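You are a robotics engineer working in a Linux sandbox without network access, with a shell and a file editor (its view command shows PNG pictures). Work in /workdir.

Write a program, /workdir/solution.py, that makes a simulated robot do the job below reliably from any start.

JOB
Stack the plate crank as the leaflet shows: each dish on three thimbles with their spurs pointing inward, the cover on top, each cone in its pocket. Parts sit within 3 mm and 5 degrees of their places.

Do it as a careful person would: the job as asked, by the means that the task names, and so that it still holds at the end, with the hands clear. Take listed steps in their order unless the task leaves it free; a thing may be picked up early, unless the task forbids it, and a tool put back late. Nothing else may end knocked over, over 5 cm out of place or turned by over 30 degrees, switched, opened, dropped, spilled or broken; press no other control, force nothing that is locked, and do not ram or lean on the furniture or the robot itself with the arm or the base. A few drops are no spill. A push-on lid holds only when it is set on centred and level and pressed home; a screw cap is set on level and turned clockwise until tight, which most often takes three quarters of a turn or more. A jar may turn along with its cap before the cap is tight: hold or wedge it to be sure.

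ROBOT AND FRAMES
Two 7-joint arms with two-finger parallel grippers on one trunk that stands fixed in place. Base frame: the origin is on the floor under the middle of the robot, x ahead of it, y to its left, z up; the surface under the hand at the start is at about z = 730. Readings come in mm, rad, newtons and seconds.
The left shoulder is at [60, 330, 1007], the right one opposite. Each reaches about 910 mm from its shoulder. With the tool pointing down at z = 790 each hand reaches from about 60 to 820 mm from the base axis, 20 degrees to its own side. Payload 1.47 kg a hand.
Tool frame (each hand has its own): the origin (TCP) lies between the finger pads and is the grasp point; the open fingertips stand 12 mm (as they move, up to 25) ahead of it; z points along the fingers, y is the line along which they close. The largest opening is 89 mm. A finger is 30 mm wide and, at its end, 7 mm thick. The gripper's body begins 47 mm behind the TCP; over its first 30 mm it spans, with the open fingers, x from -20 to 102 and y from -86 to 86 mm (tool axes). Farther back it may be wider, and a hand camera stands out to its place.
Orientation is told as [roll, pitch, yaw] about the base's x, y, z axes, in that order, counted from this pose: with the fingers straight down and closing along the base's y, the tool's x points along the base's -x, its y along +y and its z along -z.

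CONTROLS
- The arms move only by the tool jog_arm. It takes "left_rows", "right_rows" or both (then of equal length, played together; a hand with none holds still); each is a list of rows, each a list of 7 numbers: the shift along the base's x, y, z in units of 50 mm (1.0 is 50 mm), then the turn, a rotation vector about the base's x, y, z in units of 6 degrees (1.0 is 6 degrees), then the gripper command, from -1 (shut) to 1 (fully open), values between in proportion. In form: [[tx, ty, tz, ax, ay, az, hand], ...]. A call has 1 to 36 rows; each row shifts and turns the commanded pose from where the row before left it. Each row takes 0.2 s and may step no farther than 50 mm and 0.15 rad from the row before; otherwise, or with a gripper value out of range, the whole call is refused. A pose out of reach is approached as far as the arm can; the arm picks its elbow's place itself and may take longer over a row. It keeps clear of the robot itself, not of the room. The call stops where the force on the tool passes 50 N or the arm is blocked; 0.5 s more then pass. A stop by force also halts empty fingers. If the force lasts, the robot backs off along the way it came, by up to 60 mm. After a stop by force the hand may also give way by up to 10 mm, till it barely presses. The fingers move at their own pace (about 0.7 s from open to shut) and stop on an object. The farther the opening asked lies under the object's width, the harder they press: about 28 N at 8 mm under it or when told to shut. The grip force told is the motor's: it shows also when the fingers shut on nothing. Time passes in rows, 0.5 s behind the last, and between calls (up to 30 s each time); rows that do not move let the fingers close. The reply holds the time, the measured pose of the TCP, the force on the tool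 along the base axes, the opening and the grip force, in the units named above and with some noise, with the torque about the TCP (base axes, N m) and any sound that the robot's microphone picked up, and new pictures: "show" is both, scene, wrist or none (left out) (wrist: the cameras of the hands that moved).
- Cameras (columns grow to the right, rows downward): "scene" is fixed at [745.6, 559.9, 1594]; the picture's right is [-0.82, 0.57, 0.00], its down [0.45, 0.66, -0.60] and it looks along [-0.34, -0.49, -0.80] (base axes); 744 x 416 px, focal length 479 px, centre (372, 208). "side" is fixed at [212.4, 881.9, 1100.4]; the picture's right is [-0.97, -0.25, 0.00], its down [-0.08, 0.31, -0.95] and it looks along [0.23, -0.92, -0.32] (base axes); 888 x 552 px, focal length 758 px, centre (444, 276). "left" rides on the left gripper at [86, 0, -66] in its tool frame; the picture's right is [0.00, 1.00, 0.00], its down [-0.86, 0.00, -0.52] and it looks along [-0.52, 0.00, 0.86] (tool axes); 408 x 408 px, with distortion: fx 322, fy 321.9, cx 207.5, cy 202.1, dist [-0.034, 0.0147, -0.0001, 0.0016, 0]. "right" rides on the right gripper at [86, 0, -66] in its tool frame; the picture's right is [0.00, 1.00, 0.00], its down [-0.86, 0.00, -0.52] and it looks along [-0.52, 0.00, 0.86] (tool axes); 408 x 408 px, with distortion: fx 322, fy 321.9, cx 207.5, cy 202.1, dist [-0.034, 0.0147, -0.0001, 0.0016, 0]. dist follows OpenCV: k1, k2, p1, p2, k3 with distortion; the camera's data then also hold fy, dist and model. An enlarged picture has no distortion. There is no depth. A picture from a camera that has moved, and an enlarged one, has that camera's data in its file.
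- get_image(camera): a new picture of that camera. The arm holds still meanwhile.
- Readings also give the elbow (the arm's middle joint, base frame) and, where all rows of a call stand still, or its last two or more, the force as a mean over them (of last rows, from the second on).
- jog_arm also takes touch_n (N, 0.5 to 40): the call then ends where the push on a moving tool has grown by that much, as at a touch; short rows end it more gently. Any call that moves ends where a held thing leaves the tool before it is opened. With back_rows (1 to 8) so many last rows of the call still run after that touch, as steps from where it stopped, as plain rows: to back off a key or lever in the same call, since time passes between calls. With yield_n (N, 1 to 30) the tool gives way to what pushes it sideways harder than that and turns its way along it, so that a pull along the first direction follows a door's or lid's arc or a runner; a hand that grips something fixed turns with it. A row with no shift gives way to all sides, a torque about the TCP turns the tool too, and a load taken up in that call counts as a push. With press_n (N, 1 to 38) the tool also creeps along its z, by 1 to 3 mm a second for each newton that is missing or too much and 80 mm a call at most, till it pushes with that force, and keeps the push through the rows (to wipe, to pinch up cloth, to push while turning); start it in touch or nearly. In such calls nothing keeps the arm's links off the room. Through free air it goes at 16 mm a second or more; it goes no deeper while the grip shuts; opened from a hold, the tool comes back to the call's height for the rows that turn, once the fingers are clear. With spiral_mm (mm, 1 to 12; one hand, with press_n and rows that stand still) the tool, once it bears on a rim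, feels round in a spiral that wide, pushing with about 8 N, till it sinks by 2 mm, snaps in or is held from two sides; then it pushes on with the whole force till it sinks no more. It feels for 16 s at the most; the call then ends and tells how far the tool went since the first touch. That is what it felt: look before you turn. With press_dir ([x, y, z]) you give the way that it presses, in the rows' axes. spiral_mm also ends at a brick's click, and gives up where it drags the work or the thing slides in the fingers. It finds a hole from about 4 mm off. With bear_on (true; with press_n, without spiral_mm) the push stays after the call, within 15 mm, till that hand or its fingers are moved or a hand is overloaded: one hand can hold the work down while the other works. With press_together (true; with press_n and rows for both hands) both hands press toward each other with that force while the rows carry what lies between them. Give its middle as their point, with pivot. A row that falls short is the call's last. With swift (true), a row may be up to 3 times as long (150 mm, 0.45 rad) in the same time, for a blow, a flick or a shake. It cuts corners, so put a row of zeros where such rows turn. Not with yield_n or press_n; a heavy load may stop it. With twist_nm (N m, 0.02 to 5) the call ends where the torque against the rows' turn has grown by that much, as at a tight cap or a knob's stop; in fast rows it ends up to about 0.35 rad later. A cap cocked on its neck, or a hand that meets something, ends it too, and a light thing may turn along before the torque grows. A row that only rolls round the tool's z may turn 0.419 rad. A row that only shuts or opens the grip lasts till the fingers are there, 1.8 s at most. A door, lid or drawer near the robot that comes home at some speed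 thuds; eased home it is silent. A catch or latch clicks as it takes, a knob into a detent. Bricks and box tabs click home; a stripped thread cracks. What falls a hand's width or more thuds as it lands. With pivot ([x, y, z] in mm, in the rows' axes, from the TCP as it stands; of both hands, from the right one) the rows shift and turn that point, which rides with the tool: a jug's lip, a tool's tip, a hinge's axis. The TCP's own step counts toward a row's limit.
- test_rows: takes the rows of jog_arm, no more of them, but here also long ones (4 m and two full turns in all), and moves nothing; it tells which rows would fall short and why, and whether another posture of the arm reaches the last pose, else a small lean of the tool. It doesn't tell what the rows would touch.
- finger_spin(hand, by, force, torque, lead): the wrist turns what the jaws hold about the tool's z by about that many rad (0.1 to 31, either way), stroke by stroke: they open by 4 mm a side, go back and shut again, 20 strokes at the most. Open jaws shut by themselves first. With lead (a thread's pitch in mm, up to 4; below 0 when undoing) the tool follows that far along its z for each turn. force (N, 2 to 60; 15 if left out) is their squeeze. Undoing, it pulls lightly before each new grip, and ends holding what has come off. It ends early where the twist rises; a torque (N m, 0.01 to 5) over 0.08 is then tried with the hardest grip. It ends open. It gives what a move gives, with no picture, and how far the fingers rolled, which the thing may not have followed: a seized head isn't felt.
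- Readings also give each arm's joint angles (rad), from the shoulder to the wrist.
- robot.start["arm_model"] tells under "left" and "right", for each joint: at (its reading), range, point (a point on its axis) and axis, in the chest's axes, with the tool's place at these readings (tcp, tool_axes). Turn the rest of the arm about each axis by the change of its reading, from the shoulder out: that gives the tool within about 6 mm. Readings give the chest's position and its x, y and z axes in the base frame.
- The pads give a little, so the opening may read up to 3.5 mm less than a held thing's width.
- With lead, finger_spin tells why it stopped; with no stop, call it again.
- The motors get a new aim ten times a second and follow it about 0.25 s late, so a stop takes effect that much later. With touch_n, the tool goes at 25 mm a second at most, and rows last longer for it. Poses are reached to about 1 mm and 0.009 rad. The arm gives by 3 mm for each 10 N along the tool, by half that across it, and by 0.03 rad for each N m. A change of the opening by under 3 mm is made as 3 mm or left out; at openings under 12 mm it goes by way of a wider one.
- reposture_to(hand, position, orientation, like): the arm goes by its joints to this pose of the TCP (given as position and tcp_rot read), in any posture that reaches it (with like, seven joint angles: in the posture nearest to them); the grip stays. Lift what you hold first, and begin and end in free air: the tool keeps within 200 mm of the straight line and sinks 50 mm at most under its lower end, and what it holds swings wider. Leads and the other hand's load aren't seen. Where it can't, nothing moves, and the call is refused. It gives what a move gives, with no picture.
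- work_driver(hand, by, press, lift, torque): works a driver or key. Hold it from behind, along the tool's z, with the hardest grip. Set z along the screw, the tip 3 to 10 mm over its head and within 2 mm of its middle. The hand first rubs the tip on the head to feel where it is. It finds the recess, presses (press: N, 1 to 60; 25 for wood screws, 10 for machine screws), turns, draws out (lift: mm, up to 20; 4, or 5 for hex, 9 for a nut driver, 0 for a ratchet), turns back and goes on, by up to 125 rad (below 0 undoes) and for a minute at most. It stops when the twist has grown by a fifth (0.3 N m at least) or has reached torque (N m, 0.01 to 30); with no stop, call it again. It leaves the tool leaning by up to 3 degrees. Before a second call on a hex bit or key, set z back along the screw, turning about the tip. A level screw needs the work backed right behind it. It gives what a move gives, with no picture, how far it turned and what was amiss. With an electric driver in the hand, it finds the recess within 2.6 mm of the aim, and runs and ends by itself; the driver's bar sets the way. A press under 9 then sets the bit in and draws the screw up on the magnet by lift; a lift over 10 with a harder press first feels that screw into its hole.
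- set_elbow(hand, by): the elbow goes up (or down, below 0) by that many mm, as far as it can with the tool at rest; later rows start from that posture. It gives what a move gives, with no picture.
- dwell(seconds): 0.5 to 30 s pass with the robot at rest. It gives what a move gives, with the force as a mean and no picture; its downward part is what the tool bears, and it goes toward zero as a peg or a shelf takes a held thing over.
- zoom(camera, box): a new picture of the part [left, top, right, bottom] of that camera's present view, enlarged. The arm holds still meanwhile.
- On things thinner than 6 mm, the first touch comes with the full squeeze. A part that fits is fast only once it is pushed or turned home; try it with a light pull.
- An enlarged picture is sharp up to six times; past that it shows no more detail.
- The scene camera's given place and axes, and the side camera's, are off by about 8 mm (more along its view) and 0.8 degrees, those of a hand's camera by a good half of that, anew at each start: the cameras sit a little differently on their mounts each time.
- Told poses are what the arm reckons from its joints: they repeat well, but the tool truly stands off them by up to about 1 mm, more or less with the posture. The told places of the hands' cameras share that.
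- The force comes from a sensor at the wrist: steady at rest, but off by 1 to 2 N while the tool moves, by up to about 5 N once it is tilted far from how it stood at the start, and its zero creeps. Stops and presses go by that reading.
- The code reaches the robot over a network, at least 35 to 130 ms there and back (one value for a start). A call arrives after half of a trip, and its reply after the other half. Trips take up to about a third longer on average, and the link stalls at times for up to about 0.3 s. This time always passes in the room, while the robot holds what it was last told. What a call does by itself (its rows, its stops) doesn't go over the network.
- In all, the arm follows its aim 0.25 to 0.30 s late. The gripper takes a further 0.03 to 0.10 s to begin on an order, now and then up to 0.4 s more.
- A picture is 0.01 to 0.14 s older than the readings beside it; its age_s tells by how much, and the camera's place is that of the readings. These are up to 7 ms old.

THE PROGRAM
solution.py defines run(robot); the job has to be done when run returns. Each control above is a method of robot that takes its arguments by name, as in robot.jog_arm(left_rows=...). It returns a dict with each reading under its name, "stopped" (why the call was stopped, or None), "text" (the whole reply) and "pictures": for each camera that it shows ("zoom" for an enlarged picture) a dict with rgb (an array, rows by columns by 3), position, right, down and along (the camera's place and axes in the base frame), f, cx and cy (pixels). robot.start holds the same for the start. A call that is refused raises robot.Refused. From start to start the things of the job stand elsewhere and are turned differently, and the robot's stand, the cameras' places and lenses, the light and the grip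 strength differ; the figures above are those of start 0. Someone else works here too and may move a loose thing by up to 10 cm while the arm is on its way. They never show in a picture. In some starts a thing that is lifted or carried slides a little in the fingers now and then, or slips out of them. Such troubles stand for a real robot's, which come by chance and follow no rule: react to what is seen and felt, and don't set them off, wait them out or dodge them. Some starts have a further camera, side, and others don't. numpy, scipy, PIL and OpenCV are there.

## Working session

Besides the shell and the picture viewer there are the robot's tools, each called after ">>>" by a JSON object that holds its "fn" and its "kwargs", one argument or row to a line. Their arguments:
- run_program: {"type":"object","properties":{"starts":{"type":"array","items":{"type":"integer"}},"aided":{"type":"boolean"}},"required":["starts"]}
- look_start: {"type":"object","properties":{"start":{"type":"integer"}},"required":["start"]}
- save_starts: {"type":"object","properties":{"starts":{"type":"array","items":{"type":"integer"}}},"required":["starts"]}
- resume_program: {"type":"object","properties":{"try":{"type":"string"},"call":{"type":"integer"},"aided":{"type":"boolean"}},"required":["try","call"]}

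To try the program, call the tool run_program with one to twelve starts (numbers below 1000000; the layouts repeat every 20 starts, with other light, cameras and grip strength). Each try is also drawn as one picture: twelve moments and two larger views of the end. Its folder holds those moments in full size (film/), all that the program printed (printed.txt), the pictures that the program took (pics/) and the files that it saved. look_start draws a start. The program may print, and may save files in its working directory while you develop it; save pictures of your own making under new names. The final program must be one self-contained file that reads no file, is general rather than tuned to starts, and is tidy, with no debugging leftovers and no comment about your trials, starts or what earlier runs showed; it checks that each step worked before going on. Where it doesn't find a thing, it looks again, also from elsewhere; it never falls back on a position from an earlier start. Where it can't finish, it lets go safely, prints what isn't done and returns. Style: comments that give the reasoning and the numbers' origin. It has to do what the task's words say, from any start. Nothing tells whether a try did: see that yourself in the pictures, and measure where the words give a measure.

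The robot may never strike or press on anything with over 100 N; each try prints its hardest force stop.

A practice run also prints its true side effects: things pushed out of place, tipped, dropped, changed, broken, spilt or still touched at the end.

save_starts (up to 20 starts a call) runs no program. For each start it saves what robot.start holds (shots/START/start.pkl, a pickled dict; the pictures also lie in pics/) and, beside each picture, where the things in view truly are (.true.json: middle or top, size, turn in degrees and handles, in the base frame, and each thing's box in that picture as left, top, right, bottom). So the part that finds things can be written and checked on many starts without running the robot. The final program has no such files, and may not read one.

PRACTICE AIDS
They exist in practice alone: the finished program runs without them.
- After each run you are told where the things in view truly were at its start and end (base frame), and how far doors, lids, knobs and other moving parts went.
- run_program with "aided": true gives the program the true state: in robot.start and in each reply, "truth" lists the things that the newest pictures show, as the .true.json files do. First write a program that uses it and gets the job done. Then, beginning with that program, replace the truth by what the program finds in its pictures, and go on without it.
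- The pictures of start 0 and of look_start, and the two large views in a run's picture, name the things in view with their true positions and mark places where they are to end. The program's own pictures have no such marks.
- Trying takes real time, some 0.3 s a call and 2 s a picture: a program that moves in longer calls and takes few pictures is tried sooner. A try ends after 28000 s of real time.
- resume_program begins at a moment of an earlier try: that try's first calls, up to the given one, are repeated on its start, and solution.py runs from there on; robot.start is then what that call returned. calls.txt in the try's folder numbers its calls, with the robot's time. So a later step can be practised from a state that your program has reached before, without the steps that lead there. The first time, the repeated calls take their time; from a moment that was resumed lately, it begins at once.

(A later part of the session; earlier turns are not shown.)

```bash
cd /workdir; cat src/60_grasps.py; sed -n 1,300p src/70_job.py
```

```text
# ----------------------------------------------------------------------------------------------
# Choosing a grasp that suits both the place where a part lies and the place where it goes
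# ----------------------------------------------------------------------------------------------

# Costs only rank the options: 1 is a slight drawback, and 3 one that is worth a detour.
# tool: the tool's pose in the part's frame; width: what the jaws then hold; opening: before that.
Grasp = collections.namedtuple('Grasp', 'cost tool width opening')
Move = collections.namedtuple('Move', 'cost hand grasp start goal')


def grasps(point, azimuth, width, play, floor, top, leans, slides=(0,), cost=0.0):
    """Level jaws on an upright line through `point`, with the camera toward `azimuth`.

    The jaws come down `play` mm clear of each side. The fingers reach down to the height `floor`
    and the gripped faces end at `top`; they have to hold at least 4 mm. The hand may lean about
    the jaws' line, and the part may sit `slide` mm off the middle of the 31 mm pads.
    """
    for lean, slide in itertools.product(leans, slides):
        turn = about('z', azimuth + 180) @ DOWN @ about('y', lean)
        height = floor + 15.5 * abs(turn[2, 0]) + slide * turn[2, 0]
        if top - height >= 4:
            lost = (height - floor) / (top - floor)
            tool = pose((*point, height) - turn @ (slide, 0, fingertips(0)), turn)
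            yield Grasp(cost + 3 * lost + abs(slide) / 20, tool, width, width + 2 * play)


def placing_grasps():
    """Grasps that hold a part in a well-known pose and leave it free to go into its place."""
    table = collections.defaultdict(list)
    # A thimble: the tips stay 3 mm above the spur. With the spur about 60 degrees to one side, the
    # camera sees both it and the peg below. At 90 degrees a finger hides it, past 120 the thimble.
    for azimuth in (a for a in range(-120, 121, 15) if abs(a) != 90):
        table['thimble'] += grasps((0, 0), azimuth, 22, 7, SPUR_TOP + 3, 29, (0, -15, 15, -30, 30),
                                   cost=((abs(azimuth) - 60) / 50) ** 2)
    # A dish is wider than the jaws open, so they pinch its wall. The flat inner pad meets it with
    # its edges, 37 mm from the middle, and the outer one at 45 mm. The tips stay 3 mm over its floor.
    for azimuth in (-90, 90):
        table['dish'] += grasps((41, 0), azimuth, 8, 8, 7.5, 16.5, (0, -10, 10))
    # The cover: by its knob, with the tips 3 mm above its arms.
    for azimuth in range(0, 360, 15):
        table['cover'] += grasps((0, 0), azimuth, 25.5, 7, 10.5, 25, (0, -15, 15))
    # A cone: by its foot, with the tips 2 mm above the rack. One pad lies on a slanted side, which
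    # settles at 16 degrees, and the other on the far corner; or both lie on the parallel sides.
    leans, slides = (0, -8, 8, -15, 15, -22, 22, -30, 30), (0, -5, 5, -9, 9)
    for half_turn in (0, 180):
        for side in (-1, 1):
            table['cone'] += grasps((4.9, -side), half_turn + 16.1 * side, 21, 5, 7.5, 15.5, leans, slides)
        table['cone'] += grasps((0, 0), half_turn + 90, 16, 5, 7.5, 15.5, leans, slides)
    return table


def makeshift_grasps():
    """Grasps that only serve to bring a part to a spot where a placing grasp gets at it."""
    table = collections.defaultdict(list)
    # A cone whose foot is hemmed in: by its spire, one pad on a face and one on the far edge.
    for (point, azimuth), half_turn in itertools.product((((-1, 0), 90), ((1, -2), 31), ((1, 2), -31)), (0, 180)):
        table['cone'] += grasps(point, azimuth + half_turn, 9.5, 8, 19, 57, (0, -15, 15, -30, 30), cost=2.0)
    # A fallen part: across its axis, with the tips 2 mm above the ground and clear of the spur or
    # the foot. A hand that leans toward the part's top can stand it up by leaning the other way;
    # with the camera underneath it can lean 35 degrees at most. In a tight spot: end to end.
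    # Each way (azimuth, lean) has its own height on the part, at which the pads' middle crosses it.
    ways = (0, 0), (180, 0), (0, -28), (0, -35), (180, 55), (180, 62)
    for kind, width, heights in (('thimble', 22, (28, 28, 21, 18, 13, 12)), ('cone', 9.5, (34, 34, 32, 31, 27, 25))):
        for rest in RESTS[kind][1:]:
            own = [grasp for (azimuth, lean), height in zip(ways, heights)
                   for grasp in grasps(moved(rest, (0, 0, height))[:2], azimuth, width, 7, 2, 40, [lean])]
            own += [grasp for azimuth in (-90, 90)
                    for grasp in grasps((0, 0), azimuth, 2 * SHAPES[kind].half[2], 6, 2, 40, [0], (0, -9, 9), 2.0)]
            table[kind] += [grasp._replace(tool=inv(rest) @ grasp.tool) for grasp in own]
    return table


PLACING, MAKESHIFT = placing_grasps(), makeshift_grasps()
# Turns about its own axis that leave a part as it is: where it lies, and in its place. A dish's
# grip (its +x side) has to come down between two columns, which stand at 60, 180 and 300 degrees.
ALIKE = {'dish': range(0, 360, 15)}
ALIKE_IN_PLACE = {'dish': (0, 120, 240), 'cover': (0, 120, 240)}


def crowding(bench, tool, opening, but, room=4.0):
    """How tight it is for a hand that comes straight down to this pose; infinite if it can't.

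    The `room` needed covers a part's measured place (2 mm), the arm (1 mm) and the hand's model.
    From 14 mm on, more room is no better.
    """
    if bench.inside_board(moved(tool, WRIST)) < -170:       # the wall is 300 mm behind the board
        return np.inf
    shape = hand_shape(round(opening))
    # Heights are known better than outlines, so 3 mm less room will do underneath.
    gaps = bench.gaps(shape, lifted(tool, 3), but)
    for height in (20, 45, 80):
        if gaps.min() >= room:
            gaps = np.minimum(gaps, bench.gaps(shape, lifted(tool, height), but))
    return np.sum((np.maximum(0, 14 - gaps) / 6) ** 2) if gaps.min() >= room else np.inf


def choose_move(bench, hands, thing, offered, goals, shunned, reaches):
    """The easiest way to take a part to one of the goals with one of the offered grasps, or None.

    `hands` and `goals` pair each with a cost of its own; `shunned` are tool poses that have failed.
    `reaches`, if given, has the last word on whether a hand can follow a list of poses.
    """
    starts = [thing.pose @ flat(yaw=yaw) for yaw in ALIKE.get(thing.kind, [0])]
    options = []
    for (cost, hand), grasp in itertools.product(hands, offered):
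        # The jaws' line has to be within 24 degrees of level, or one finger meets the ground first.
        takes, puts = ([(extra + hand.strain(at @ grasp.tool), at) for extra, at in end
                        if abs((at @ grasp.tool)[2, 1]) < 0.4] for end in ([(0, at) for at in starts], goals))
        options += [Move(cost + grasp.cost + a + b, hand, grasp, start, goal)
                    for (a, start), (b, goal) in itertools.product(takes, puts) if a + b < np.inf]
    options.sort(key=lambda move: move.cost)
    known, out_of_reach = {}, collections.defaultdict(set)

    def tightness(move, at):
        """The further cost of one end of a move."""
        key = id(at), id(move.grasp)
        if key in out_of_reach[move.hand]:
            return np.inf
        if key not in known:
            tool = at @ move.grasp.tool
            repeats = sum(alike(tool, bad, doubt(12, 12, 10, 20)) for bad in shunned)
            known[key] = crowding(bench, tool, move.grasp.opening, thing) + 3 * repeats
        # Where an arm has fallen short, the like poses will mostly be out of its reach as well.
        return known[key] + 0.3 * len(out_of_reach[move.hand])

    for _ in range(20):
        # The room round the hand is slow to work out, so only for options that may still win.
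        best, least = None, np.inf
        for move in options:
            cost = move.cost
            if cost >= least:
                break
            cost += tightness(move, move.start)
            if cost < least and cost + tightness(move, move.goal) < least:
                best, least = move, cost + tightness(move, move.goal)
        if best is None:
            return None
        take, put = best.start @ best.grasp.tool, best.goal @ best.grasp.tool
        way = [lifted(take, 100), take, lifted(take, 100), lifted(put, 60), put]
        if not reaches or reaches(best.hand, way):
            return best._replace(cost=least)
        end = best.goal if reaches(best.hand, way[:2]) else best.start
        out_of_reach[best.hand].add((id(end), id(best.grasp)))
    return None

# ----------------------------------------------------------------------------------------------
# The job
# ----------------------------------------------------------------------------------------------

# Parts and places are looked at from this height over the final pose: there the tips are clear of
# the tallest part, and the camera is still near enough to measure to half a millimetre.
HOVER = 45.0
# How far a part goes down in touch with others: a peg, the columns round a dish, a pocket.
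TRAVEL_IN = {'thimble': 9.0, 'dish': 30.0, 'cover': 9.0, 'cone': 6.0}
# How much lower a part may hang after sliding in the fingers; a dish then tips about its wall.
SAG = {'thimble': 8.0, 'dish': 35.0, 'cover': 8.0, 'cone': 8.0}
# Shares of matched edges. An edge between faces that are lit alike doesn't show, so a right fit
# matches only a half to four fifths of them; a wrong one matches a third at best.
CLEAR = 0.4         # tells by itself that a part is there
FAIR = 0.3          # will do for a large thing, or where the grip or a touch tells so too


def leaflet_steps():
    """Each part in the leaflet's order, with its place in the base's frame."""
    for tier, colour in enumerate(DISHES):
        z = PLATE_TOP + tier * TIER
        for x, y, _ in COLUMNS:
            yield Thing('thimble', flat(x, y, z, heading((-x, -y))))
        yield Thing('dish', flat(z=z + SPUR_TOP), colour)
    yield Thing('cover', flat(z=PLATE_TOP + len(DISHES) * TIER))
    for (x, y, _), colour in zip(POCKETS, CONES):
        yield Thing('cone', flat(x, y, PLATE_TOP), colour)


def levelled(at):
    """The base lies flat on the board, whatever a fit makes of its height and tilt."""
    return flat(*at[:2, 3], BOARD_Z, yaw_of(at))


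def misfit(thing, goal, views, others, yaws):
    """How far a part sits from its goal, in mm and degrees; infinitely far if it doesn't show there."""
    spin = 0.01 if thing.kind == 'dish' else 4
    share = best_fit(thing, [goal @ flat(yaw=yaw) for yaw in yaws], views, doubt(1.5, 0.8, 1.5, spin), others, 3)
    if share < FAIR or not rightly_coloured(thing, views):
        return np.inf, np.inf
    error = step_between(goal, thing.pose)
    return norm(error[:3]), np.degrees(norm(error[3:]))


class Job:
    def __init__(self, robot):
        self.right, self.left = Hand(robot, 'right'), Hand(robot, 'left')
        self.hand = self.left           # the one at work; the other one waits at its own side
        self.bench = Bench()
        self.steps = list(leaflet_steps())
        self.held = None                # the part in the hand, with its pose in the tool frame
        self.width = 0.0                # of the held part between the jaws
        self.sag = 0.0                  # how much lower than believed it may hang
        self.attempt = None             # the tool pose that is being tried
        self.shunned = []               # those that have failed in this step

    @property
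    def to_do(self):
        return [step for step in self.steps if step not in self.bench.stacked]

    # ---- Getting about ----

    def travel(self, goal, opening=None, exact=True):
        """Up, across and down, crossing as low as keeps hand and load 20 mm from everything."""
        hand = self.hand
        bodies = [(hand_shape(round(max(hand.opening, opening or 0))), np.eye(4))]
        if self.held:
            bodies += [(self.held.shape, pose((0, 0, sag)) @ self.held.pose) for sag in (0, self.sag)]
        lowest = max(hand.pose[2, 3], goal[2, 3])
        for height in lowest + np.arange(0, 300, 25) if self.bench.base else [lowest]:
            up, over = lifted(hand.pose, height - hand.pose[2, 3]), lifted(goal, height - goal[2, 3])
            # The way is checked every 25 mm or 15 degrees, less than a finger's width.
            count = 2 + int(apart(up, over) / 25 + abs(hand.twist(up) - hand.twist(over)) / 15)
            if not self.bench.base or all(self.bench.gaps(shape, tool @ at).min() >= 20 for shape, at in bodies
                                          for tool in hand.path(up, over, np.linspace(0, 1, count))):
                break
        if up[2, 3] > hand.pose[2, 3] + 3:
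            hand.move(up, exact=False)
        hand.raise_elbow()
        if over[2, 3] > goal[2, 3] + 3:
            hand.move(over, opening, exact)
            hand.raise_elbow()
        hand.move(goal, opening, exact)

    def park(self):
        """Beside the board's end and well above it, out of the other arm's way."""
        at = np.array([350.0, 470.0 * self.hand.sign, 1000.0])
        if norm(self.hand.pose[:3, 3] - at) > 30:
            self.travel(tool_pose(at, self.hand.bearing(at) + 180), exact=False)

    def use(self, hand):
        if hand is not self.hand:
            self.park()
            self.hand = hand

    def look_down(self, x, y, height=350.0):
        """The camera is mounted at 31 degrees to the fingers; tipped by that, it looks straight down."""
        self.travel(self.hand.facing((x, y, BOARD_Z), height, 180, 31), None if self.held else OPEN, exact=False)
        return self.hand.look()

    # ---- Finding things ----

    def sweep(self, hand, shift=0.0):
        """Views from 350 mm, 440 mm wide: most of this hand's side of the table shows in two or more."""
        self.use(hand)
        ys = (-40, -260, -480) if hand is self.right else (370, 150)
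        return [self.look_down(x + shift / 2, y + shift)
                for k, y in enumerate(ys) for x in (370, 600)[::-1 if k % 2 else 1]]

    def views_round(self, point):
        """Three views about 120 mm apart, which together tell heights; kept within easy reach."""
        x, y = np.clip(point[0], 320, 620), point[1]
        return [self.look_down(x + dx, y + dy, 330) for dx, dy in ((-40, -70), (60, 0), (-40, 70))]

    def calibrate(self):
        """Ties this hand and its camera to the base: by one touch, and by views from four sides."""
        hand, base = self.hand, self.bench.base
        middle = base.pose[:3, 3]
        # The shut tips touch the plate between its pegs. A miss of over 4 mm is no error of the
        # arm, but the board or a peg.
        plate = tool_pose(middle + (0, 0, PLATE_TOP + fingertips(0)), hand.bearing(middle) + 60)
        self.travel(lifted(plate, 60), 0)
        hand.move(lifted(plate, 10))
        touched = hand.feel(lifted(plate, -8), 3, 1.5)
        error = plate[2, 3] - hand.pose[2, 3]
        hand.move(lifted(plate, 60))
        if not touched or abs(error) > 4:
            raise Trouble('the base is not where it was seen')
        hand.shift((0, 0, error))
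        # An error of the mount turns with the hand while the base doesn't, and the two distances
        # tell its shift from its tilt.
        views = []
        for twist, distance in ((-140, 270), (-60, 210), (60, 270), (140, 210)):
            tool = hand.facing(moved(base.pose, (20, 0, PLATE_TOP)), distance, hand.bearing(middle) + 180 + twist)
            self.travel(tool, OPEN, exact=False)
            views.append(hand.look())
        seen = base.at(base.pose)
        fit([seen], views, doubt(15, 0.05, 0.05, 4), reach=12, calibrate=True)
        if min(fit([seen.at(seen.pose)], [view], doubt(0.5, 0.5, 0.1, 0.2), reach=1)[0] for view in views) < CLEAR:
            hand.mount = hand.told_mount
            raise Trouble('the views of the base disagree')
        hand.mount_doubt = 1.0
        # The rack's bare ceramic serves as a grey card.
        rack = moved(seen.pose, [[(98, y, 21) for y in range(-60, 61, 5)]])
        hand.cast = hand.cast + np.median(np.vstack([view.tint(rack)[0] for view in views]), 0) - TINTS['ceramic']
        # Each arm's told positions are up to about 1 mm off; the second one adopts the first one's.
        if hand is self.left and apart(seen.pose, base.pose) < 5:
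            hand.shift(base.pose[:3, 3] - seen.pose[:3, 3])
        else:
            base.pose = levelled(seen.pose)

    def find_base(self, views):
        """Before calibration the camera may be 15 mm off along its view, hence three heights."""
        share, base = max((find_one('base', views, WORK_AREA, range(0, 360, 5), BOARD_Z + dz, 8)
                           for dz in (0, -12, 12)), key=lambda found: found[0])
        if share < FAIR:
            raise Trouble("the base doesn't show")
        self.bench.base = self.bench.base or base
        self.bench.move_stack(levelled(base.pose))

    def tie_to_base(self, views):
        """Finds the base and calibrates on it; the base may be moved meanwhile, so this may take several tries."""
        bench = self.bench
        for shift in (0, 60, -60, 30):
            try:
                if not bench.base:
                    self.find_base(self.sweep(self.hand, shift) if shift else views)
                elif shift:
                    self.find_base(self.views_round(bench.base.middle + (shift / 2, 0, 0)))
                self.calibrate()
                return
            except Trouble as trouble:
                print(f'Looking again: {trouble}.')
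        raise Stuck("the base can't be found")

    def find_leaflet(self):
        """The hands have to keep clear of it. It's seen slantwise from over the board, to take it all in."""
        hand, y = self.hand, self.bench.base.pose[1, 3]
        for shift in (-90, -200, 20):
            self.travel(hand.facing((750, y + shift, 860), 420, hand.bearing((500, y)) - 35, -12), exact=False)
            share, leaflet = find_one('leaflet', [hand.look()], BEHIND_BOARD, np.arange(-15, 15.1, 1.5), TABLE_Z, 15)
            if share > CLEAR:
                return leaflet
        print('No leaflet shows behind the board.')
        return None

    def survey(self):
        """Finds the base, the leaflet, the board and the parts."""
        bench, views = self.bench, self.sweep(self.right)
        self.tie_to_base(views)
        bench.leaflet = self.find_leaflet()
        views += self.sweep(self.left)
        self.tie_to_base(views)
        for shift in (0, 70, -70):
            if shift:
                views = self.sweep(self.right, shift) + self.sweep(self.left, shift)
            # The board lies along the table's edge; 0.75 degrees move its ends by 6 mm, within a fit's reach.
            share, board = find_one('board', views, WORK_AREA, np.arange(-9, 9.1, 0.75), TABLE_Z, 8)
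            if share > FAIR:
                break
        else:
            raise Stuck("the board can't be found")
        bench.board = board
        # Fallen parts are slow to search for; that is done when a part is missed.
        bench.take_stock(views, WORK_AREA, fallen=False, leniency=0.65)

    def look_round(self, point):
        """A part isn't where it was: it may have been moved by 100 mm, or have fallen near here."""
        self.bench.take_stock(self.views_round(point), area_round(point))

    def candidates(self, wanted):
        """The parts that would do. The nearest to the stack go first, while the stack is still low.

        If none is known, the whole table is searched again, each time from other places.
        """
        for shift in (0, 70, -70, None):
            parts = [t for t in self.bench.loose if (t.kind, t.colour) == (wanted.kind, wanted.colour)]
            if parts:
                return sorted(parts, key=lambda t: (not t.sure, apart(t.pose, self.bench.base.pose)))
            if shift is not None:
                views = self.sweep(self.right, shift) + self.sweep(self.left, shift)
                self.bench.take_stock(views, WORK_AREA, leniency=0.65)
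        raise Stuck(f'no {wanted} can be found')

    def look_aslant(self, thing, twist):
        """A view of a part from one side, from as near as the hand has room."""
        hand = self.hand
        for distance in (170, 220, 270, 330):
            tool = hand.facing(thing.middle, distance, hand.bearing(thing.middle) + 180 + twist)
            if crowding(self.bench, tool, 40, None, 15) < np.inf:
                break
        self.travel(tool, 40, exact=False)
        return hand.look(thing.corners, 20)

    def sight(self, thing, grasp):
        """Measures a loose part from close by. How it is turned may have been misjudged from afar."""
        if thing.rest is UPRIGHT:
            self.travel(lifted(thing.pose @ grasp.tool, HOVER), grasp.opening)
            views, spread = [self.hand.look(thing.corners, 14)], self.bench.settle(thing)
            guesses = [thing.pose @ flat(yaw=yaw) for yaw in (range(0, 360, 20) if thing.kind in SMALL else [0])]
        else:
            # A fallen part may be propped on something, and it takes two views to tell its height.
            views, spread = [self.look_aslant(thing, twist) for twist in (-110, 110)], doubt(3, 4, 6, 8)
            guesses = [thing.pose] + [thing.spot @ pose(turn=about('z', yaw) @ about('y', slope)) @ rest
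                                      for yaw in (0, 180) for slope in (0, -15, 15) for rest in RESTS[thing.kind][1:]]
        share = best_fit(thing, guesses, views, spread, self.bench.standing(thing), 6)
        if share < CLEAR or not rightly_coloured(thing, views):
            self.bench.loose.remove(thing)
            self.bench.mirages.append(thing.at(guesses[0]))
            self.look_round(thing.middle)
            raise Trouble(f"the {thing} isn't where it was seen")

    def measure_stack(self, views, others):
        """The stack as these views have it, which takes out the arm's error in this posture."""
        bench = self.bench
        still, pushed = ([thing.at(thing.pose) for thing in bench.stack] for _ in range(2))
        share, length = fit(still, views, doubt(1.2, 0.7, 0.05, 0.4), others, 3)
        # The base is loose, too. It has been pushed if a fit that may roam matches better, and lies
        # farther off than twice the arm's error. Such a fit finds a little more by chance.
        fit(pushed, views, doubt(6, 0.7, 0.05, 2), others, 12)
        roaming, _ = fit(pushed, views, doubt(3, 0.7, 0.05, 1.5), others, 4)
        if roaming > max(share, CLEAR + 0.05) and not alike(bench.base.pose, pushed[0].pose, doubt(2, 5, 1, 1.4)):
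            bench.move_stack(levelled(pushed[0].pose))
            return pushed
        if share < FAIR or length < 60:
            self.find_base(self.views_round(bench.base.middle))
            raise Trouble("the stack isn't where it was seen")
        return still

    # ---- Handling parts ----

    def reaches(self, hand, poses):
        self.use(hand)                  # or the other arm might count as being in the way
        return hand.can_follow(poses)

    def plan(self, thing, goals, placing, check_reach=True):
        """The best move to one of the goals, or None. Changing hands takes time, so it costs a little."""
        hands = [(0.0 if hand is self.hand else 0.7, hand) for hand in (self.right, self.left)]
        offered = PLACING[thing.kind] + ([] if placing else MAKESHIFT[thing.kind])
        return choose_move(self.bench, hands, thing, offered, goals, self.shunned, check_reach and self.reaches)

    def plan_stop(self, thing, goals):
        """A move that stands the part up in a free spot, or else lays it so that this can be done next.

        From there it has to get on to one of the goals, if there are any.
        """
        between = (thing.pose[:3, 3] + self.bench.base.pose[:3, 3]) / 2
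        self.bench.loose.remove(thing)
        try:
            spots = self.bench.free_spots(thing, between)
            rests = [UPRIGHT] if thing.rest is UPRIGHT else [UPRIGHT, thing.rest]
            for rest, spot in itertools.product(rests, spots):
                turned = [spot @ flat(yaw=yaw) for yaw in range(0, 360, 30)]
                move = self.plan(thing, [(0, at @ rest) for at in turned], False, not goals)
                if not move:
                    continue
                if not goals:
                    return move
                # Each way of turning it there costs what the move from there on would.
```

```bash
cd /workdir; sed -n 300,600p src/70_job.py
```

```text
                # Each way of turning it there costs what the move from there on would.
                onward = goals if rest is UPRIGHT else [(0, at) for at in turned]
                moves = [(self.plan(thing.at(at @ rest), onward, rest is UPRIGHT, False), at @ rest) for at in turned]
                move = self.plan(thing, [(move.cost, stop) for move, stop in moves if move], False)
                if move and self.plan(thing.at(move.goal), onward, rest is UPRIGHT):
                    return move
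        finally:
            self.bench.loose.append(thing)
        return None

    def choose(self, parts, goals):
        """The first part that the hands can take, the move, and whether it ends in the part's place."""
        for thing in parts:
            move = thing.rest is UPRIGHT and self.plan(thing, goals, True)
            if move:
                return thing, move, True
            move = self.plan_stop(thing, goals)
            if move:
                return thing, move, False
        self.look_round(parts[0].middle)
        raise Trouble(f'the hands have no way to take the {parts[0]}')

    def take(self, parts, goals):
        """Picks one of the parts up; returns the pose to take it to, and whether that is its place."""
        for _ in range(4):
            thing, move, direct = self.choose(parts, goals)
            self.use(move.hand)
            hand, grasp, thing.pose = move.hand, move.grasp, move.start
            self.sight(thing, grasp)
            tool = thing.pose @ grasp.tool
            # The plan holds if the part is about where it was thought to be; else it's made anew.
            if (alike(move.start, thing.pose, doubt(5, 5, 6, 10))
                    and crowding(self.bench, tool, grasp.opening, thing, 3) < np.inf):
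                break
        else:
            raise Trouble(f"the {thing} doesn't show the same way twice")
        self.attempt, upright = tool, thing.rest is UPRIGHT
        if not upright:
            self.travel(lifted(tool, HOVER), grasp.opening)
        hand.move(lifted(tool, HOVER - 8))      # across first, while the tips are clear of the part
        # A fallen part lies so low that the tips should all but touch the ground.
        if hand.feel(tool if upright else lifted(tool, -1), 5, 3) and hand.pose[2, 3] > tool[2, 3] + 2:
            raise Trouble(f'the fingers met something {hand.pose[2, 3] - tool[2, 3]:.0f} mm above the {thing}')
        hand.fingers(0)
        self.width, self.sag = grasp.width, SAG[thing.kind]
        if not self.gripping():
            width = hand.opening
            hand.fingers(grasp.opening)
            raise Trouble(f'the jaws closed to {width:.0f} mm on the {thing}')
        self.bench.loose.remove(thing)
        self.held = thing.at(inv(hand.pose) @ thing.pose)
        self.held.pose[1, 3] = inv(grasp.tool)[1, 3]        # the jaws centre what they grip
        self.attempt = None                     # a part that slips out now is no fault of the grasp
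        hand.move(lifted(hand.pose, 25))
        self.attempt = move.goal @ grasp.tool
        return move.goal, direct

    def gripping(self):
        """The pads give, so the opening may read up to 3.5 mm under the part's width."""
        return -4.5 < self.hand.opening - self.width < 3

    def confirm_grip(self):
        if not self.gripping():
            raise Trouble(f'the {self.held} left the fingers')

    def measure_held(self, view):
        """Where the part sits in the fingers now: it may have shifted in them since it was taken."""
        tool = view.tool
        thing = self.held.at(tool @ self.held.pose)
        # The pads fix it best across them. A cone's flat side fixes its yaw, and a dish's doesn't show.
        spin = {'dish': 0.01, 'cone': 0.6}.get(thing.kind, 4)
        spread = np.r_[1.5, 0.8, 1, np.radians([0.7, 2, spin])]
        share = best_fit(thing, [thing.pose], [view], spread, (), 3, tool[:3, :3])
        strayed = norm(step_between(self.held.pose, inv(tool) @ thing.pose)[:5] / spread[:5]) > 2.5

        def unlikeliness(at):
            """A part slides out of the pads more readily than across them or round in them."""
            step = step_between(inv(tool) @ thing.pose, inv(tool) @ at)
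            return 0.012 * norm(step[:2]) + 0.003 * abs(step[2]) + 0.012 * np.degrees(norm(step[3:]))

        # A slide keeps to the plane of the pads, and turns the part about their middle, 15 mm past
        # the TCP. The farther it would be, the clearer it has to show; but no more than a plain fit
        # that has itself strayed by 2.5 times its spread.
        slid = thing.at(thing.pose)
        guesses = [tool @ pose((x, 0, z + 15), about('y', angle)) @ pose((0, 0, -15)) @ self.held.pose
                   for x, z, angle in itertools.product((0, -6, 6), (0, 4, 8), (0, -12, 12))]
        gain = best_fit(slid, guesses, [view], spread * (3, 1, 4, 1, 4, 2), (), 5, tool[:3, :3], unlikeliness) - share
        if gain > 0.03 * (not strayed):
            thing.pose = slid.pose
            share = best_fit(thing, [thing.pose], [view], spread, (), 2, tool[:3, :3])
        if share < FAIR:
            raise Trouble(f"the {thing} doesn't show properly in the fingers")
        self.held.pose = inv(tool) @ thing.pose
        return thing

    def aim(self, goal):
        """From above the goal, measures part and stack in one view; returns the goal and the tool's pose."""
        hand = self.hand
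        place = inv(self.bench.base.pose) @ goal
        tool = goal @ inv(self.held.pose)
        for _ in range(4):
            above = lifted(tool, HOVER)
            if apart(above, hand.pose) < 25:
                hand.move(above)
            else:
                self.travel(above)
            view = hand.look(np.vstack([moved(hand.pose, self.held.corners), self.held.at(goal).corners]), 22)
            thing = self.measure_held(view)
            goal = self.measure_stack([view], [thing])[0].pose @ place
            before, tool = tool, goal @ inv(self.held.pose)
            on_bench = self.bench.base.pose @ place @ inv(self.held.pose)
            if crowding(self.bench, on_bench, self.width + 8, None, 1.5) == np.inf:
                raise Trouble(f'the {thing} has shifted too far in the fingers')
            # A small correction is made on the way down; after a larger one it's worth a new look.
            if alike(before, tool, doubt(4, 4, 4, 6)):
                return goal, tool
        raise Trouble(f'the {self.held} keeps shifting in the fingers')

    def ease_in(self, tool, unloaded):
        """Works the held part home if it has caught on a peg's taper or a pocket's chamfer.

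        The slope pushes it toward the middle with about half the downward force. The hand follows
        that push in steps of the fit's play, 0.7 mm, so the light base isn't dragged along.
        """
        hand, shift = self.hand, np.zeros(3)
        for _ in range(6):
            if not (2 < hand.pose[2, 3] - tool[2, 3] < TRAVEL_IN[self.held.kind] + 1.5 and self.gripping()):
                return
            hand.press_down(5, shift)
            push = (hand.force - unloaded) * (1, 1, 0)
            shift = 0.7 * push / max(norm(push), 1.0)

    def put(self, goal):
        """Lowers the held part till it is felt to rest at the right height, and lets go."""
        hand, kind = self.hand, self.held.kind
        for _ in range(3):
            seat, tool = self.aim(goal)
            hand.fingers(0)                     # for a fresh reading: time has passed over the picture
            self.confirm_grip()
            unloaded = hand.force
            if hand.feel(lifted(tool, TRAVEL_IN[kind] + 6), 6, 5):
                raise Trouble(f'the {self.held} met something above its place')
            # A dish is held by one side and would tip on its spurs, so it stops just above them. The
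            # others are pushed home lightly, aiming low by the arm's error and what it gives.
            touched = hand.feel(lifted(tool, 0.2 if kind == 'dish' else -2.5), 3, 1.5)
            if touched and kind != 'dish':
                self.ease_in(tool, unloaded)
            self.confirm_grip()
            # Over half way in, a part that only rubs drops home once the fingers open.
            proud = touched * (hand.pose[2, 3] - tool[2, 3])
            if proud < 3:
                return self.let_go(seat)
            print(f'The {self.held} stopped {proud:.1f} mm above its seat; aiming again.')
        raise Trouble(f"the {self.held} won't go home")

    def set_down(self, stop):
        """Lets the held part go just above the board: a push could squeeze a cone's spire out of the pads."""
        tool = stop @ inv(self.held.pose)
        self.travel(lifted(tool, 12 + self.sag))
        self.hand.feel(lifted(tool, 1.8), 3, 2)
        self.confirm_grip()
        self.let_go(stop)

    def let_go(self, at):
        """Opens by only 5 mm a side, to spare the neighbours. The part is loose until it's been checked."""
        thing, self.held = self.held.at(at), None
        self.bench.loose.append(thing)
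        self.hand.fingers(self.width + 10)
        self.hand.move(lifted(self.hand.pose, HOVER), exact=False)
        return thing

    def check(self, thing, place):
        """Looks whether the part has stayed in its place.

        Of the 3 mm and 5 degrees allowed, 0.9 mm and 2 degrees are kept back for the error of measuring.
        """
        views = [self.hand.look(thing.corners, 25)]
        stack = self.measure_stack(views, [thing])
        shift, turn = misfit(thing, stack[0].pose @ place, views, stack, [0])
        if shift == np.inf:
            raise Trouble(f"the {thing} doesn't show in its place")
        if shift > 2.1 or turn > 3:
            raise Trouble(f'the {thing} sits {shift:.1f} mm and {turn:.1f} degrees off its place')

    def do_step(self, step):
        """Takes a part to its place, or to a spot from which it can be taken there."""
        bench = self.bench
        goals = [(0, bench.base.pose @ step.pose @ flat(yaw=yaw)) for yaw in ALIKE_IN_PLACE.get(step.kind, [0])]
        goal, direct = self.take(self.candidates(step), goals)
        if not direct:
            return self.set_down(goal)
        place = inv(bench.base.pose) @ goal
        thing = self.put(goal)
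        self.check(thing, place)
        bench.loose.remove(thing)
        bench.stacked[step] = thing.at(bench.base.pose @ place)

    # ---- Putting things right ----

    def empty_hand(self):
        """What the hand still holds is set down on the board; what it has lost is looked for."""
        hand, held = self.hand, self.held
        if not held:
            return
        hand.fingers(0)
        if hand.opening < 2:                    # thinner than any part
            self.held = None
            hand.fingers(self.width + 10)
            self.look_round(hand.pose[:3, 3])
            return
        if not self.gripping():
            # It has slid till the jaws caught its peg or spire, which ends 45 mm above the grip.
            self.width, self.sag = hand.opening + 1, 45.0

        def awkwardness(stop):
            """By preference near by and upright; a tight spot is still better than none."""
            tool = stop @ inv(held.pose)
            cost = hand.strain(tool) + apart(tool, hand.pose) / 200 + 3 * (tilt_of(stop) > 45)
            return cost if cost == np.inf else cost + min(20, crowding(self.bench, tool, self.width + 10, None))

        spots = self.bench.free_spots(held, hand.pose[:3, 3])[:6]
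        self.set_down(min((spot @ flat(yaw=yaw) @ rest for spot in spots for yaw in range(0, 360, 30)
                           for rest in RESTS[held.kind]), key=awkwardness))

    def review(self):
        """Looks the stack over; a part that has been knocked has to be set anew, and so has all above it.

        The views are from the rack's side, where the stack doesn't hide the cones.
        """
        bench = self.bench
        views = self.views_round(moved(bench.base.pose, (60, 0, 0)))
        motion = self.measure_stack(views, bench.loose)[0].pose @ inv(bench.base.pose)

        def knocked(thing):
            if thing.kind == 'cone':            # its pocket holds it true, or not at all
                return not rightly_coloured(thing, views)
            yaws = range(0, 360, 15) if thing.kind == 'thimble' else [0]
            shift, turn = misfit(thing.at(thing.pose), motion @ thing.pose, views, bench.standing(thing), yaws)
            # Wider limits than at the check, lest a part that passed it fail now by chance.
            return shift > 2.6 or turn > 4

        undone = [step for step, thing in bench.stacked.items() if bench.uncovered(thing) and knocked(thing)]
        lowest = min((step.pose[2, 3] for step in undone if step.kind != 'cone'), default=np.inf)
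        for step in [step for step in bench.stacked if step in undone or step.pose[2, 3] > lowest]:
            print(f'The {step} has to be set anew.')
            bench.loose.append(bench.stacked.pop(step))
        bench.take_stock(views, area_round(bench.base.middle))

    def stack_up(self):
        """Does the steps in their order. After each mishap, and at the end, it looks the stack over.

        A round is one move of a part. Twenty do the job; the others are spare.
        """
        doubtful, failures = False, 0
        for _ in range(80):
            self.attempt, done = None, len(self.bench.stacked)
            try:
                self.empty_hand()
                if doubtful or not self.to_do:
                    self.review()
                strays = self.bench.strays()
                if strays:
                    self.set_down(self.take(strays, [])[0])
                elif self.to_do:
                    self.do_step(self.to_do[0])
                else:
                    return
                doubtful = bool(strays)         # they may have hidden something
            except Trouble as trouble:
                print(f'Trying again: {trouble}.')
                doubtful, failures = True, failures + 1
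                if self.attempt is not None:
                    self.shunned.append(self.attempt)
            if len(self.bench.stacked) > done:
                failures, self.shunned = 0, []
            if failures == 12:
                break
        raise Stuck('too many tries have failed')

    def withdraw(self):
        """Sets down what is still held, at a second try if need be, and takes the hand away."""
        for action in (self.empty_hand, self.empty_hand, self.park):
            try:
                action()
            except Trouble as trouble:
                print(f'While clearing the hands: {trouble}.')


def run(robot):
    job = Job(robot)
    try:
        job.survey()
        job.stack_up()
        print('The crank is stacked.')
    except Exception as reason:         # whatever the cause, tell what is left and clear the hands
        print(f'Stopping: {reason}. Not done:', ', '.join(map(str, job.to_do)) or 'the last check')
    job.withdraw()
```

```bash
cd /workdir; diff <(cat /tmp/src_tidy2/*.py) <(cat src/*.py) | head -420
```

```text
251a252,256
> def sockets(points):
>     """Room for a peg at each of these points."""
>     return Shape([lathe([(6.3, -10), (6.3, 10)], x, y) for x, y, _ in points], step=60)
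> 
> 
253c258
<     """A drum with a peg on top and a spur that points along +x."""
---
>     """A drum with a socket below, a peg on top and a spur that points along +x."""
255c260,261
<     return Shape([lathe([(11, 0), (11, 29)]), lathe([(5.6, TIER), (5.6, 35.5), (4, 39)]), spur])
---
>     return Shape([lathe([(11, 0), (11, 29)]), lathe([(5.6, TIER), (5.6, 35.5), (4, 39)]), spur],
>                  hollow=sockets([(0, 0, 0)]))
270c276
<     return Shape(solids, [(ring(6.3, 8, x, y), UP) for x, y, _ in COLUMNS], step=3)
---
>     return Shape(solids, [(ring(6.3, 8, x, y), UP) for x, y, _ in COLUMNS], step=3, hollow=sockets(COLUMNS))
367,369c373,375
<     def on_stack(self):
<         """The lowest place on the stack, the base's top, is 16 mm above the board."""
<         return self.spot[2, 3] > BOARD_Z + 10
---
>     def raised(self):
>         """Whether it rests on another part; the lowest such place, a dish's floor, is 4.5 mm high."""
>         return self.spot[2, 3] > BOARD_Z + 3
583a590,603
> def best_fit(thing, guesses, views, spread, others, reach, axes=np.eye(3), penalty=lambda at: 0.0):
>     """Fits from each guess and keeps the best; the first is the likeliest and wins near ties.
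> 
>     Returns the share of matched edges, scaled down where less than half a small part (60 mm) shows.
>     """
>     results = []
>     for k, guess in enumerate(guesses):
>         fitted = thing.at(guess)
>         share, length = fit([fitted], views, spread, others, reach, axes)
>         results.append((share * min(1, length / 60) + 0.02 * (k == 0) - penalty(fitted.pose), fitted.pose))
>     share, thing.pose = max(results, key=lambda result: result[0])
>     return share
> 
> 
640c660
<     def search(self, kind, rest, yaws, count, ground):
---
>     def search(self, kind, rest, yaws, count, *grounds):
643c663
<         `ground` gives the height that it would rest on, for all cells or for each; nan rules one out.
---
>         `grounds` give the heights that it may rest on, for all cells or for each; nan rules one out.
650c670
<         ground = np.broadcast_to(ground, size)
---
>         grounds = np.array([np.broadcast_to(ground, size) for ground in grounds])
654c674
<         for level in np.unique(ground[np.isfinite(ground)]):
---
>         for level in np.unique(grounds[np.isfinite(grounds)]):
669c689
<                 score[ground != level] = -1
---
>                 score[(grounds != level).all(0)] = -1
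840a861,862
>         Without a touch the hand has to arrive, or a part might be let go in mid air; rubbing and
>         the arm's give account for up to 6 mm.
842c864,868
<         return bool(self.jog(self.rows([goal], stride), touch_n=newtons))
---
>         touched = bool(self.jog(self.rows([goal], stride), touch_n=newtons))
>         miss = norm(goal[:3, 3] - self.pose[:3, 3])
>         if not touched and miss > 6:
>             raise Trouble(f'the {self.side} hand ended {miss:.0f} mm from its goal without a touch')
>         return touched
901a928,932
> def area_round(point):
>     """As far as a part is moved by someone else, or rolls after a fall, plus its own half width."""
>     return [(middle - 150, middle + 150) for middle in point[:2]]
> 
> 
936c967,968
<         self.stacked, self.loose = [], []
---
>         self.stacked = {}               # for each step that is done, its part
>         self.loose = []
941c973
<         return [self.base] + self.stacked
---
>         return [self.base, *self.stacked.values()]
950c982
<         for thing in self.stack + [t for t in self.loose if t.on_stack]:
---
>         for thing in self.stack + [t for t in self.loose if t.raised]:
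967c999
<         if thing.on_stack:
---
>         if thing.raised:
970,971c1002,1003
<         if tilt_of(spot) > 8 or overhangs and not (thing.kind in SMALL and thing.rest is UPRIGHT):
<             return doubt(3, 3, 4, yaw)      # it may tip over the board's edge
---
>         if tilt_of(spot) > 4 or overhangs and not (thing.kind in SMALL and thing.rest is UPRIGHT):
>             return doubt(3, 3, 4, yaw)      # it leans on something, or may tip over the board's edge
980c1012
<     def ground(self, plan, on_stack):
---
>     def ground(self, plan, on_floors):
984c1016
<         for thing in filter(None, [self.leaflet] + [t for t in self.stack if t.kind in FLOORS]):
---
>         for thing in filter(None, [self.leaflet] + [t for t in self.standing() if t.kind in FLOORS]):
986c1018
<             floor = thing.pose[2, 3] + FLOORS.get(thing.kind, np.nan) if on_stack else np.nan
---
>             floor = thing.pose[2, 3] + FLOORS.get(thing.kind, np.nan) if on_floors else np.nan
996c1028,1029
<         self.loose = [t for t in self.loose if not (x0 < t.pose[0, 3] < x1 and y0 < t.pose[1, 3] < y1)]
---
>         former = [t for t in self.loose if x0 < t.pose[0, 3] < x1 and y0 < t.pose[1, 3] < y1]
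>         self.loose = [t for t in self.loose if t not in former]
999c1032
<             known = [t for t in self.stacked + self.loose if t.kind == kind and (t.sure or t.colour)]
---
>             known = [t for t in self.standing() if t.kind == kind and (t.sure or t.colour)]
1006c1039
<             ground = self.ground(plan, fallen and kind in SMALL)
---
>             ground = self.ground(plan, fallen)
1009a1043
>             count = 2 * missing + 8
1011c1045,1047
<                        for at in plan.search(kind, rest, how.yaws, 2 * missing + 8, ground)]
---
>                        for at in plan.search(kind, rest, how.yaws, count, ground)]
>             if fallen:
>                 hunches += self.propped(kind, colours, plan, count, ground) + [t for t in former if t.kind == kind]
1020a1057,1076
>     def propped(self, kind, colours, plan, count, ground):
>         """Hunches for a part that is more or less upright on top of others, at any height up to the stack's.
> 
>         Each is fitted from level and from six slants of 17 degrees, about what a thimble under
>         one side of a dish gives, and what a thimble that is cocked on its peg has.
>         """
>         top = max(t.corners[:, 2].max() for t in self.stack)
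>         heights = [np.where(np.isnan(ground), np.nan, z) for z in np.arange(BOARD_Z + 8, top + 8, 8)]
>         things = [Thing(kind, at) for at in plan.search(kind, UPRIGHT, SEARCHES[kind].yaws, count, *heights)]
>         things = [t for t in things if not colours or colour_of(t, plan.views) in colours]
>         slants = [np.eye(3)] + [turn_by(about('z', a) @ (0.3, 0, 0)) for a in range(0, 360, 60)]
>         for thing in things:
>             guesses = [pose(thing.middle, slant) @ pose(-thing.middle) @ thing.pose for slant in slants]
>             best_fit(thing, guesses, plan.views, doubt(4, 6, 8, 6), self.near(thing), 8)
>         return [thing for thing in things if thing.raised]
> 
>     def near(self, thing):
>         """The things that may hide it from above."""
>         return [t for t in self.standing() if apart(t.pose, thing.pose) < 150]
> 
1023c1079
<         rest, near = thing.rest, [t for t in self.standing() if apart(t.pose, thing.pose) < 150]
---
>         rest, near = thing.rest, self.near(thing)
1032a1089,1098
>     def uncovered(self, thing):
>         """Whether nothing stands straight above its middle."""
>         middle, eye = thing.middle, thing.middle + 300 * UP
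>         return not any(t.shape.hides(moved(inv(t.pose), [middle]), moved(inv(t.pose), eye))[0]
>                        for t in self.standing(thing))
> 
>     def strays(self):
>         """The loose parts that lie on the stack or on each other, from the top down."""
>         return sorted((t for t in self.loose if t.raised), key=lambda t: -t.spot[2, 3])
> 
1078,1079c1144,1145
<     # camera sees both it and the peg below; past 120 degrees the thimble hides it.
<     for azimuth in range(-120, 121, 15):
---
>     # camera sees both it and the peg below. At 90 degrees a finger hides it, past 120 the thimble.
>     for azimuth in (a for a in range(-120, 121, 15) if abs(a) != 90):
1227,1238c1293,1300
< def best_fit(thing, guesses, views, spread, others, reach, axes=np.eye(3), penalty=lambda at: 0.0):
<     """Fits from each guess and keeps the best; the first is the likeliest and wins near ties.
< 
<     Returns the share of matched edges, scaled down where less than half a small part (60 mm) shows.
<     """
<     results = []
<     for k, guess in enumerate(guesses):
<         fitted = thing.at(guess)
<         share, length = fit([fitted], views, spread, others, reach, axes)
<         results.append((share * min(1, length / 60) + 0.02 * (k == 0) - penalty(fitted.pose), fitted.pose))
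<     share, thing.pose = max(results, key=lambda result: result[0])
<     return share
---
> def misfit(thing, goal, views, others, yaws):
>     """How far a part sits from its goal, in mm and degrees; infinitely far if it doesn't show there."""
>     spin = 0.01 if thing.kind == 'dish' else 4
>     share = best_fit(thing, [goal @ flat(yaw=yaw) for yaw in yaws], views, doubt(1.5, 0.8, 1.5, spin), others, 3)
>     if share < FAIR or not rightly_coloured(thing, views):
>         return np.inf, np.inf
>     error = step_between(goal, thing.pose)
>     return norm(error[:3]), np.degrees(norm(error[3:]))
1246c1308
<         self.to_do = list(leaflet_steps())      # the first one is the step at hand
---
>         self.steps = list(leaflet_steps())
1252a1315,1318
>     @property
>     def to_do(self):
>         return [step for step in self.steps if step not in self.bench.stacked]
> 
1401c1467
<         self.bench.take_stock(self.views_round(point), [(middle - 150, middle + 150) for middle in point[:2]])
---
>         self.bench.take_stock(self.views_round(point), area_round(point))
1445,1446c1511,1512
<     def measure_stack(self, view, others):
<         """The stack as this view has it, which takes out the arm's error in this posture."""
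---
>     def measure_stack(self, views, others):
>         """The stack as these views have it, which takes out the arm's error in this posture."""
1449c1515
<         share, length = fit(still, [view], doubt(1.2, 0.7, 0.05, 0.4), others, 3)
---
>         share, length = fit(still, views, doubt(1.2, 0.7, 0.05, 0.4), others, 3)
1452,1453c1518,1519
<         fit(pushed, [view], doubt(6, 0.7, 0.05, 2), others, 12)
<         roaming, _ = fit(pushed, [view], doubt(3, 0.7, 0.05, 1.5), others, 4)
---
>         fit(pushed, views, doubt(6, 0.7, 0.05, 2), others, 12)
>         roaming, _ = fit(pushed, views, doubt(3, 0.7, 0.05, 1.5), others, 4)
1475c1541,1544
<         """A move that stands the part up in a free spot, or else lays it so that this can be done next."""
---
>         """A move that stands the part up in a free spot, or else lays it so that this can be done next.
> 
>         From there it has to get on to one of the goals, if there are any.
>         """
1483c1552,1553
<                 if not self.plan(thing, [(0, at @ rest) for at in turned], False, False):
---
>                 move = self.plan(thing, [(0, at @ rest) for at in turned], False, not goals)
>                 if not move:
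1484a1555,1556
>                 if not goals:
>                     return move
1593c1665
<             goal = self.measure_stack(view, [thing])[0].pose @ place
---
>             goal = self.measure_stack([view], [thing])[0].pose @ place
1625c1697,1698
<             hand.move(lifted(tool, TRAVEL_IN[kind] + 6))
---
>             if hand.feel(lifted(tool, TRAVEL_IN[kind] + 6), 6, 5):
>                 raise Trouble(f'the {self.held} met something above its place')
1660,1667c1733,1736
<         view = self.hand.look(thing.corners, 25)
<         stack = self.measure_stack(view, [thing])
<         goal = stack[0].pose @ place
<         spin = 0.01 if thing.kind == 'dish' else 4
<         share = best_fit(thing, [goal], [view], doubt(1.5, 0.8, 1.5, spin), stack, 3)
<         error = step_between(goal, thing.pose)
<         shift, turn = norm(error[:3]), np.degrees(norm(error[3:]))
<         if share < FAIR or not rightly_coloured(thing, [view]):
---
>         views = [self.hand.look(thing.corners, 25)]
>         stack = self.measure_stack(views, [thing])
>         shift, turn = misfit(thing, stack[0].pose @ place, views, stack, [0])
>         if shift == np.inf:
1671,1672d1739
<         self.bench.loose.remove(thing)
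<         self.bench.stacked.append(thing.at(self.bench.base.pose @ place))
1674,1688c1741,1754
<     def look_for(self, lost):
<         """Finds a part that has left the fingers. Above its place it mostly drops in, turned or cocked."""
<         bench, point = self.bench, self.hand.pose[:3, 3]
<         place = bench.base.pose @ self.to_do[0].pose
<         if apart(place, self.hand.pose) < 80:
<             thing = lost.at(place)
<             views = [self.look_aslant(thing, twist) for twist in (-110, 110)]
<             # A dish that is caught on a thimble's top lies 21 mm higher on that side.
<             tips = [UPRIGHT] + [pose((0, 0, 10), about('y', 13))] * (lost.kind == 'dish')
<             guesses = [place @ flat(yaw=yaw) @ tip for tip in tips for yaw in range(0, 360, 20)]
<             share = best_fit(thing, guesses, views, doubt(3, 3, 4, 8), bench.standing(), 6)
<             if share > CLEAR and rightly_coloured(thing, views):
<                 bench.loose.append(thing)
<                 return
<         self.look_round(point)
---
>     def do_step(self, step):
>         """Takes a part to its place, or to a spot from which it can be taken there."""
>         bench = self.bench
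>         goals = [(0, bench.base.pose @ step.pose @ flat(yaw=yaw)) for yaw in ALIKE_IN_PLACE.get(step.kind, [0])]
>         goal, direct = self.take(self.candidates(step), goals)
>         if not direct:
>             return self.set_down(goal)
>         place = inv(bench.base.pose) @ goal
>         thing = self.put(goal)
>         self.check(thing, place)
>         bench.loose.remove(thing)
>         bench.stacked[step] = thing.at(bench.base.pose @ place)
> 
>     # ---- Putting things right ----
1699c1765
<             self.look_for(held)
---
>             self.look_round(hand.pose[:3, 3])
1715,1734c1781,1782
<     def do_step(self, wanted):
<         """Gets one part into its place. A fallen one takes up to three moves; the other rounds are spare."""
<         self.shunned = []
<         for _ in range(12):
<             self.attempt = None
<             try:
<                 self.empty_hand()
<                 goals = [(0, self.bench.base.pose @ wanted.pose @ flat(yaw=yaw))
<                          for yaw in ALIKE_IN_PLACE.get(wanted.kind, [0])]
<                 goal, direct = self.take(self.candidates(wanted), goals)
<                 if direct:
<                     place = inv(self.bench.base.pose) @ goal
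<                     self.check(self.put(goal), place)
<                     return
<                 self.set_down(goal)
<             except Trouble as trouble:
<                 print(f'Trying again: {trouble}.')
<                 if self.attempt is not None:
<                     self.shunned.append(self.attempt)
<         raise Stuck(f"the {wanted} didn't get into its place")
---
>     def review(self):
>         """Looks the stack over; a part that has been knocked has to be set anew, and so has all above it.
1736,1740c1784
<     def undone_steps(self):
<         """Looks the finished crank over from above its rack; returns the steps that need doing again.
< 
<         Only the cover and the cones are free to leave. Pegs and pockets hold them, so one that has
<         been knocked is far from its place.
---
>         The views are from the rack's side, where the stack doesn't hide the cones.
1742,1743c1786,1788
<         bench, views = self.bench, self.views_round(moved(self.bench.base.pose, POCKETS[1]))
<         self.measure_stack(views[-1], [])
---
>         bench = self.bench
>         views = self.views_round(moved(bench.base.pose, (60, 0, 0)))
>         motion = self.measure_stack(views, bench.loose)[0].pose @ inv(bench.base.pose)
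1745,1753c1790,1803
<         def shows(thing):
<             if thing.kind == 'cone':
<                 return rightly_coloured(thing, views)
<             return any(best_fit(thing.at(thing.pose), [thing.pose], [view], doubt(1.5, 1, 1, 1), (), 3) > CLEAR
<                        for view in views)
< 
<         gone = [t for t in bench.stacked if t.kind in ('cover', 'cone') and not shows(t)]
<         bench.stacked = [t for t in bench.stacked if t not in gone]
<         return [t.at(inv(bench.base.pose) @ t.pose) for t in gone]
---
>         def knocked(thing):
>             if thing.kind == 'cone':            # its pocket holds it true, or not at all
>                 return not rightly_coloured(thing, views)
>             yaws = range(0, 360, 15) if thing.kind == 'thimble' else [0]
>             shift, turn = misfit(thing.at(thing.pose), motion @ thing.pose, views, bench.standing(thing), yaws)
>             # Wider limits than at the check, lest a part that passed it fail now by chance.
>             return shift > 2.6 or turn > 4
> 
>         undone = [step for step, thing in bench.stacked.items() if bench.uncovered(thing) and knocked(thing)]
>         lowest = min((step.pose[2, 3] for step in undone if step.kind != 'cone'), default=np.inf)
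>         for step in [step for step in bench.stacked if step in undone or step.pose[2, 3] > lowest]:
>             print(f'The {step} has to be set anew.')
>             bench.loose.append(bench.stacked.pop(step))
>         bench.take_stock(views, area_round(bench.base.middle))
1756,1760c1806,1812
<         """Does the steps in their order, until a last look finds nothing amiss."""
<         for _ in range(3):
<             while self.to_do:
<                 self.do_step(self.to_do[0])
<                 del self.to_do[0]
---
>         """Does the steps in their order. After each mishap, and at the end, it looks the stack over.
> 
>         A round is one move of a part. Twenty do the job; the others are spare.
>         """
>         doubtful, failures = False, 0
>         for _ in range(80):
>             self.attempt, done = None, len(self.bench.stacked)
1762,1763c1814,1822
<                 self.to_do = self.undone_steps()
<                 if not self.to_do:
---
>                 self.empty_hand()
>                 if doubtful or not self.to_do:
>                     self.review()
>                 strays = self.bench.strays()
>                 if strays:
>                     self.set_down(self.take(strays, [])[0])
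>                 elif self.to_do:
>                     self.do_step(self.to_do[0])
>                 else:
1764a1824
>                 doubtful = bool(strays)         # they may have hidden something
1766,1767c1826,1834
<                 print(f'Looking again: {trouble}.')
<         raise Stuck("the finished crank doesn't show as it should")
---
>                 print(f'Trying again: {trouble}.')
>                 doubtful, failures = True, failures + 1
>                 if self.attempt is not None:
>                     self.shunned.append(self.attempt)
>             if len(self.bench.stacked) > done:
>                 failures, self.shunned = 0, []
>             if failures == 12:
>                 break
>         raise Stuck('too many tries have failed')
```

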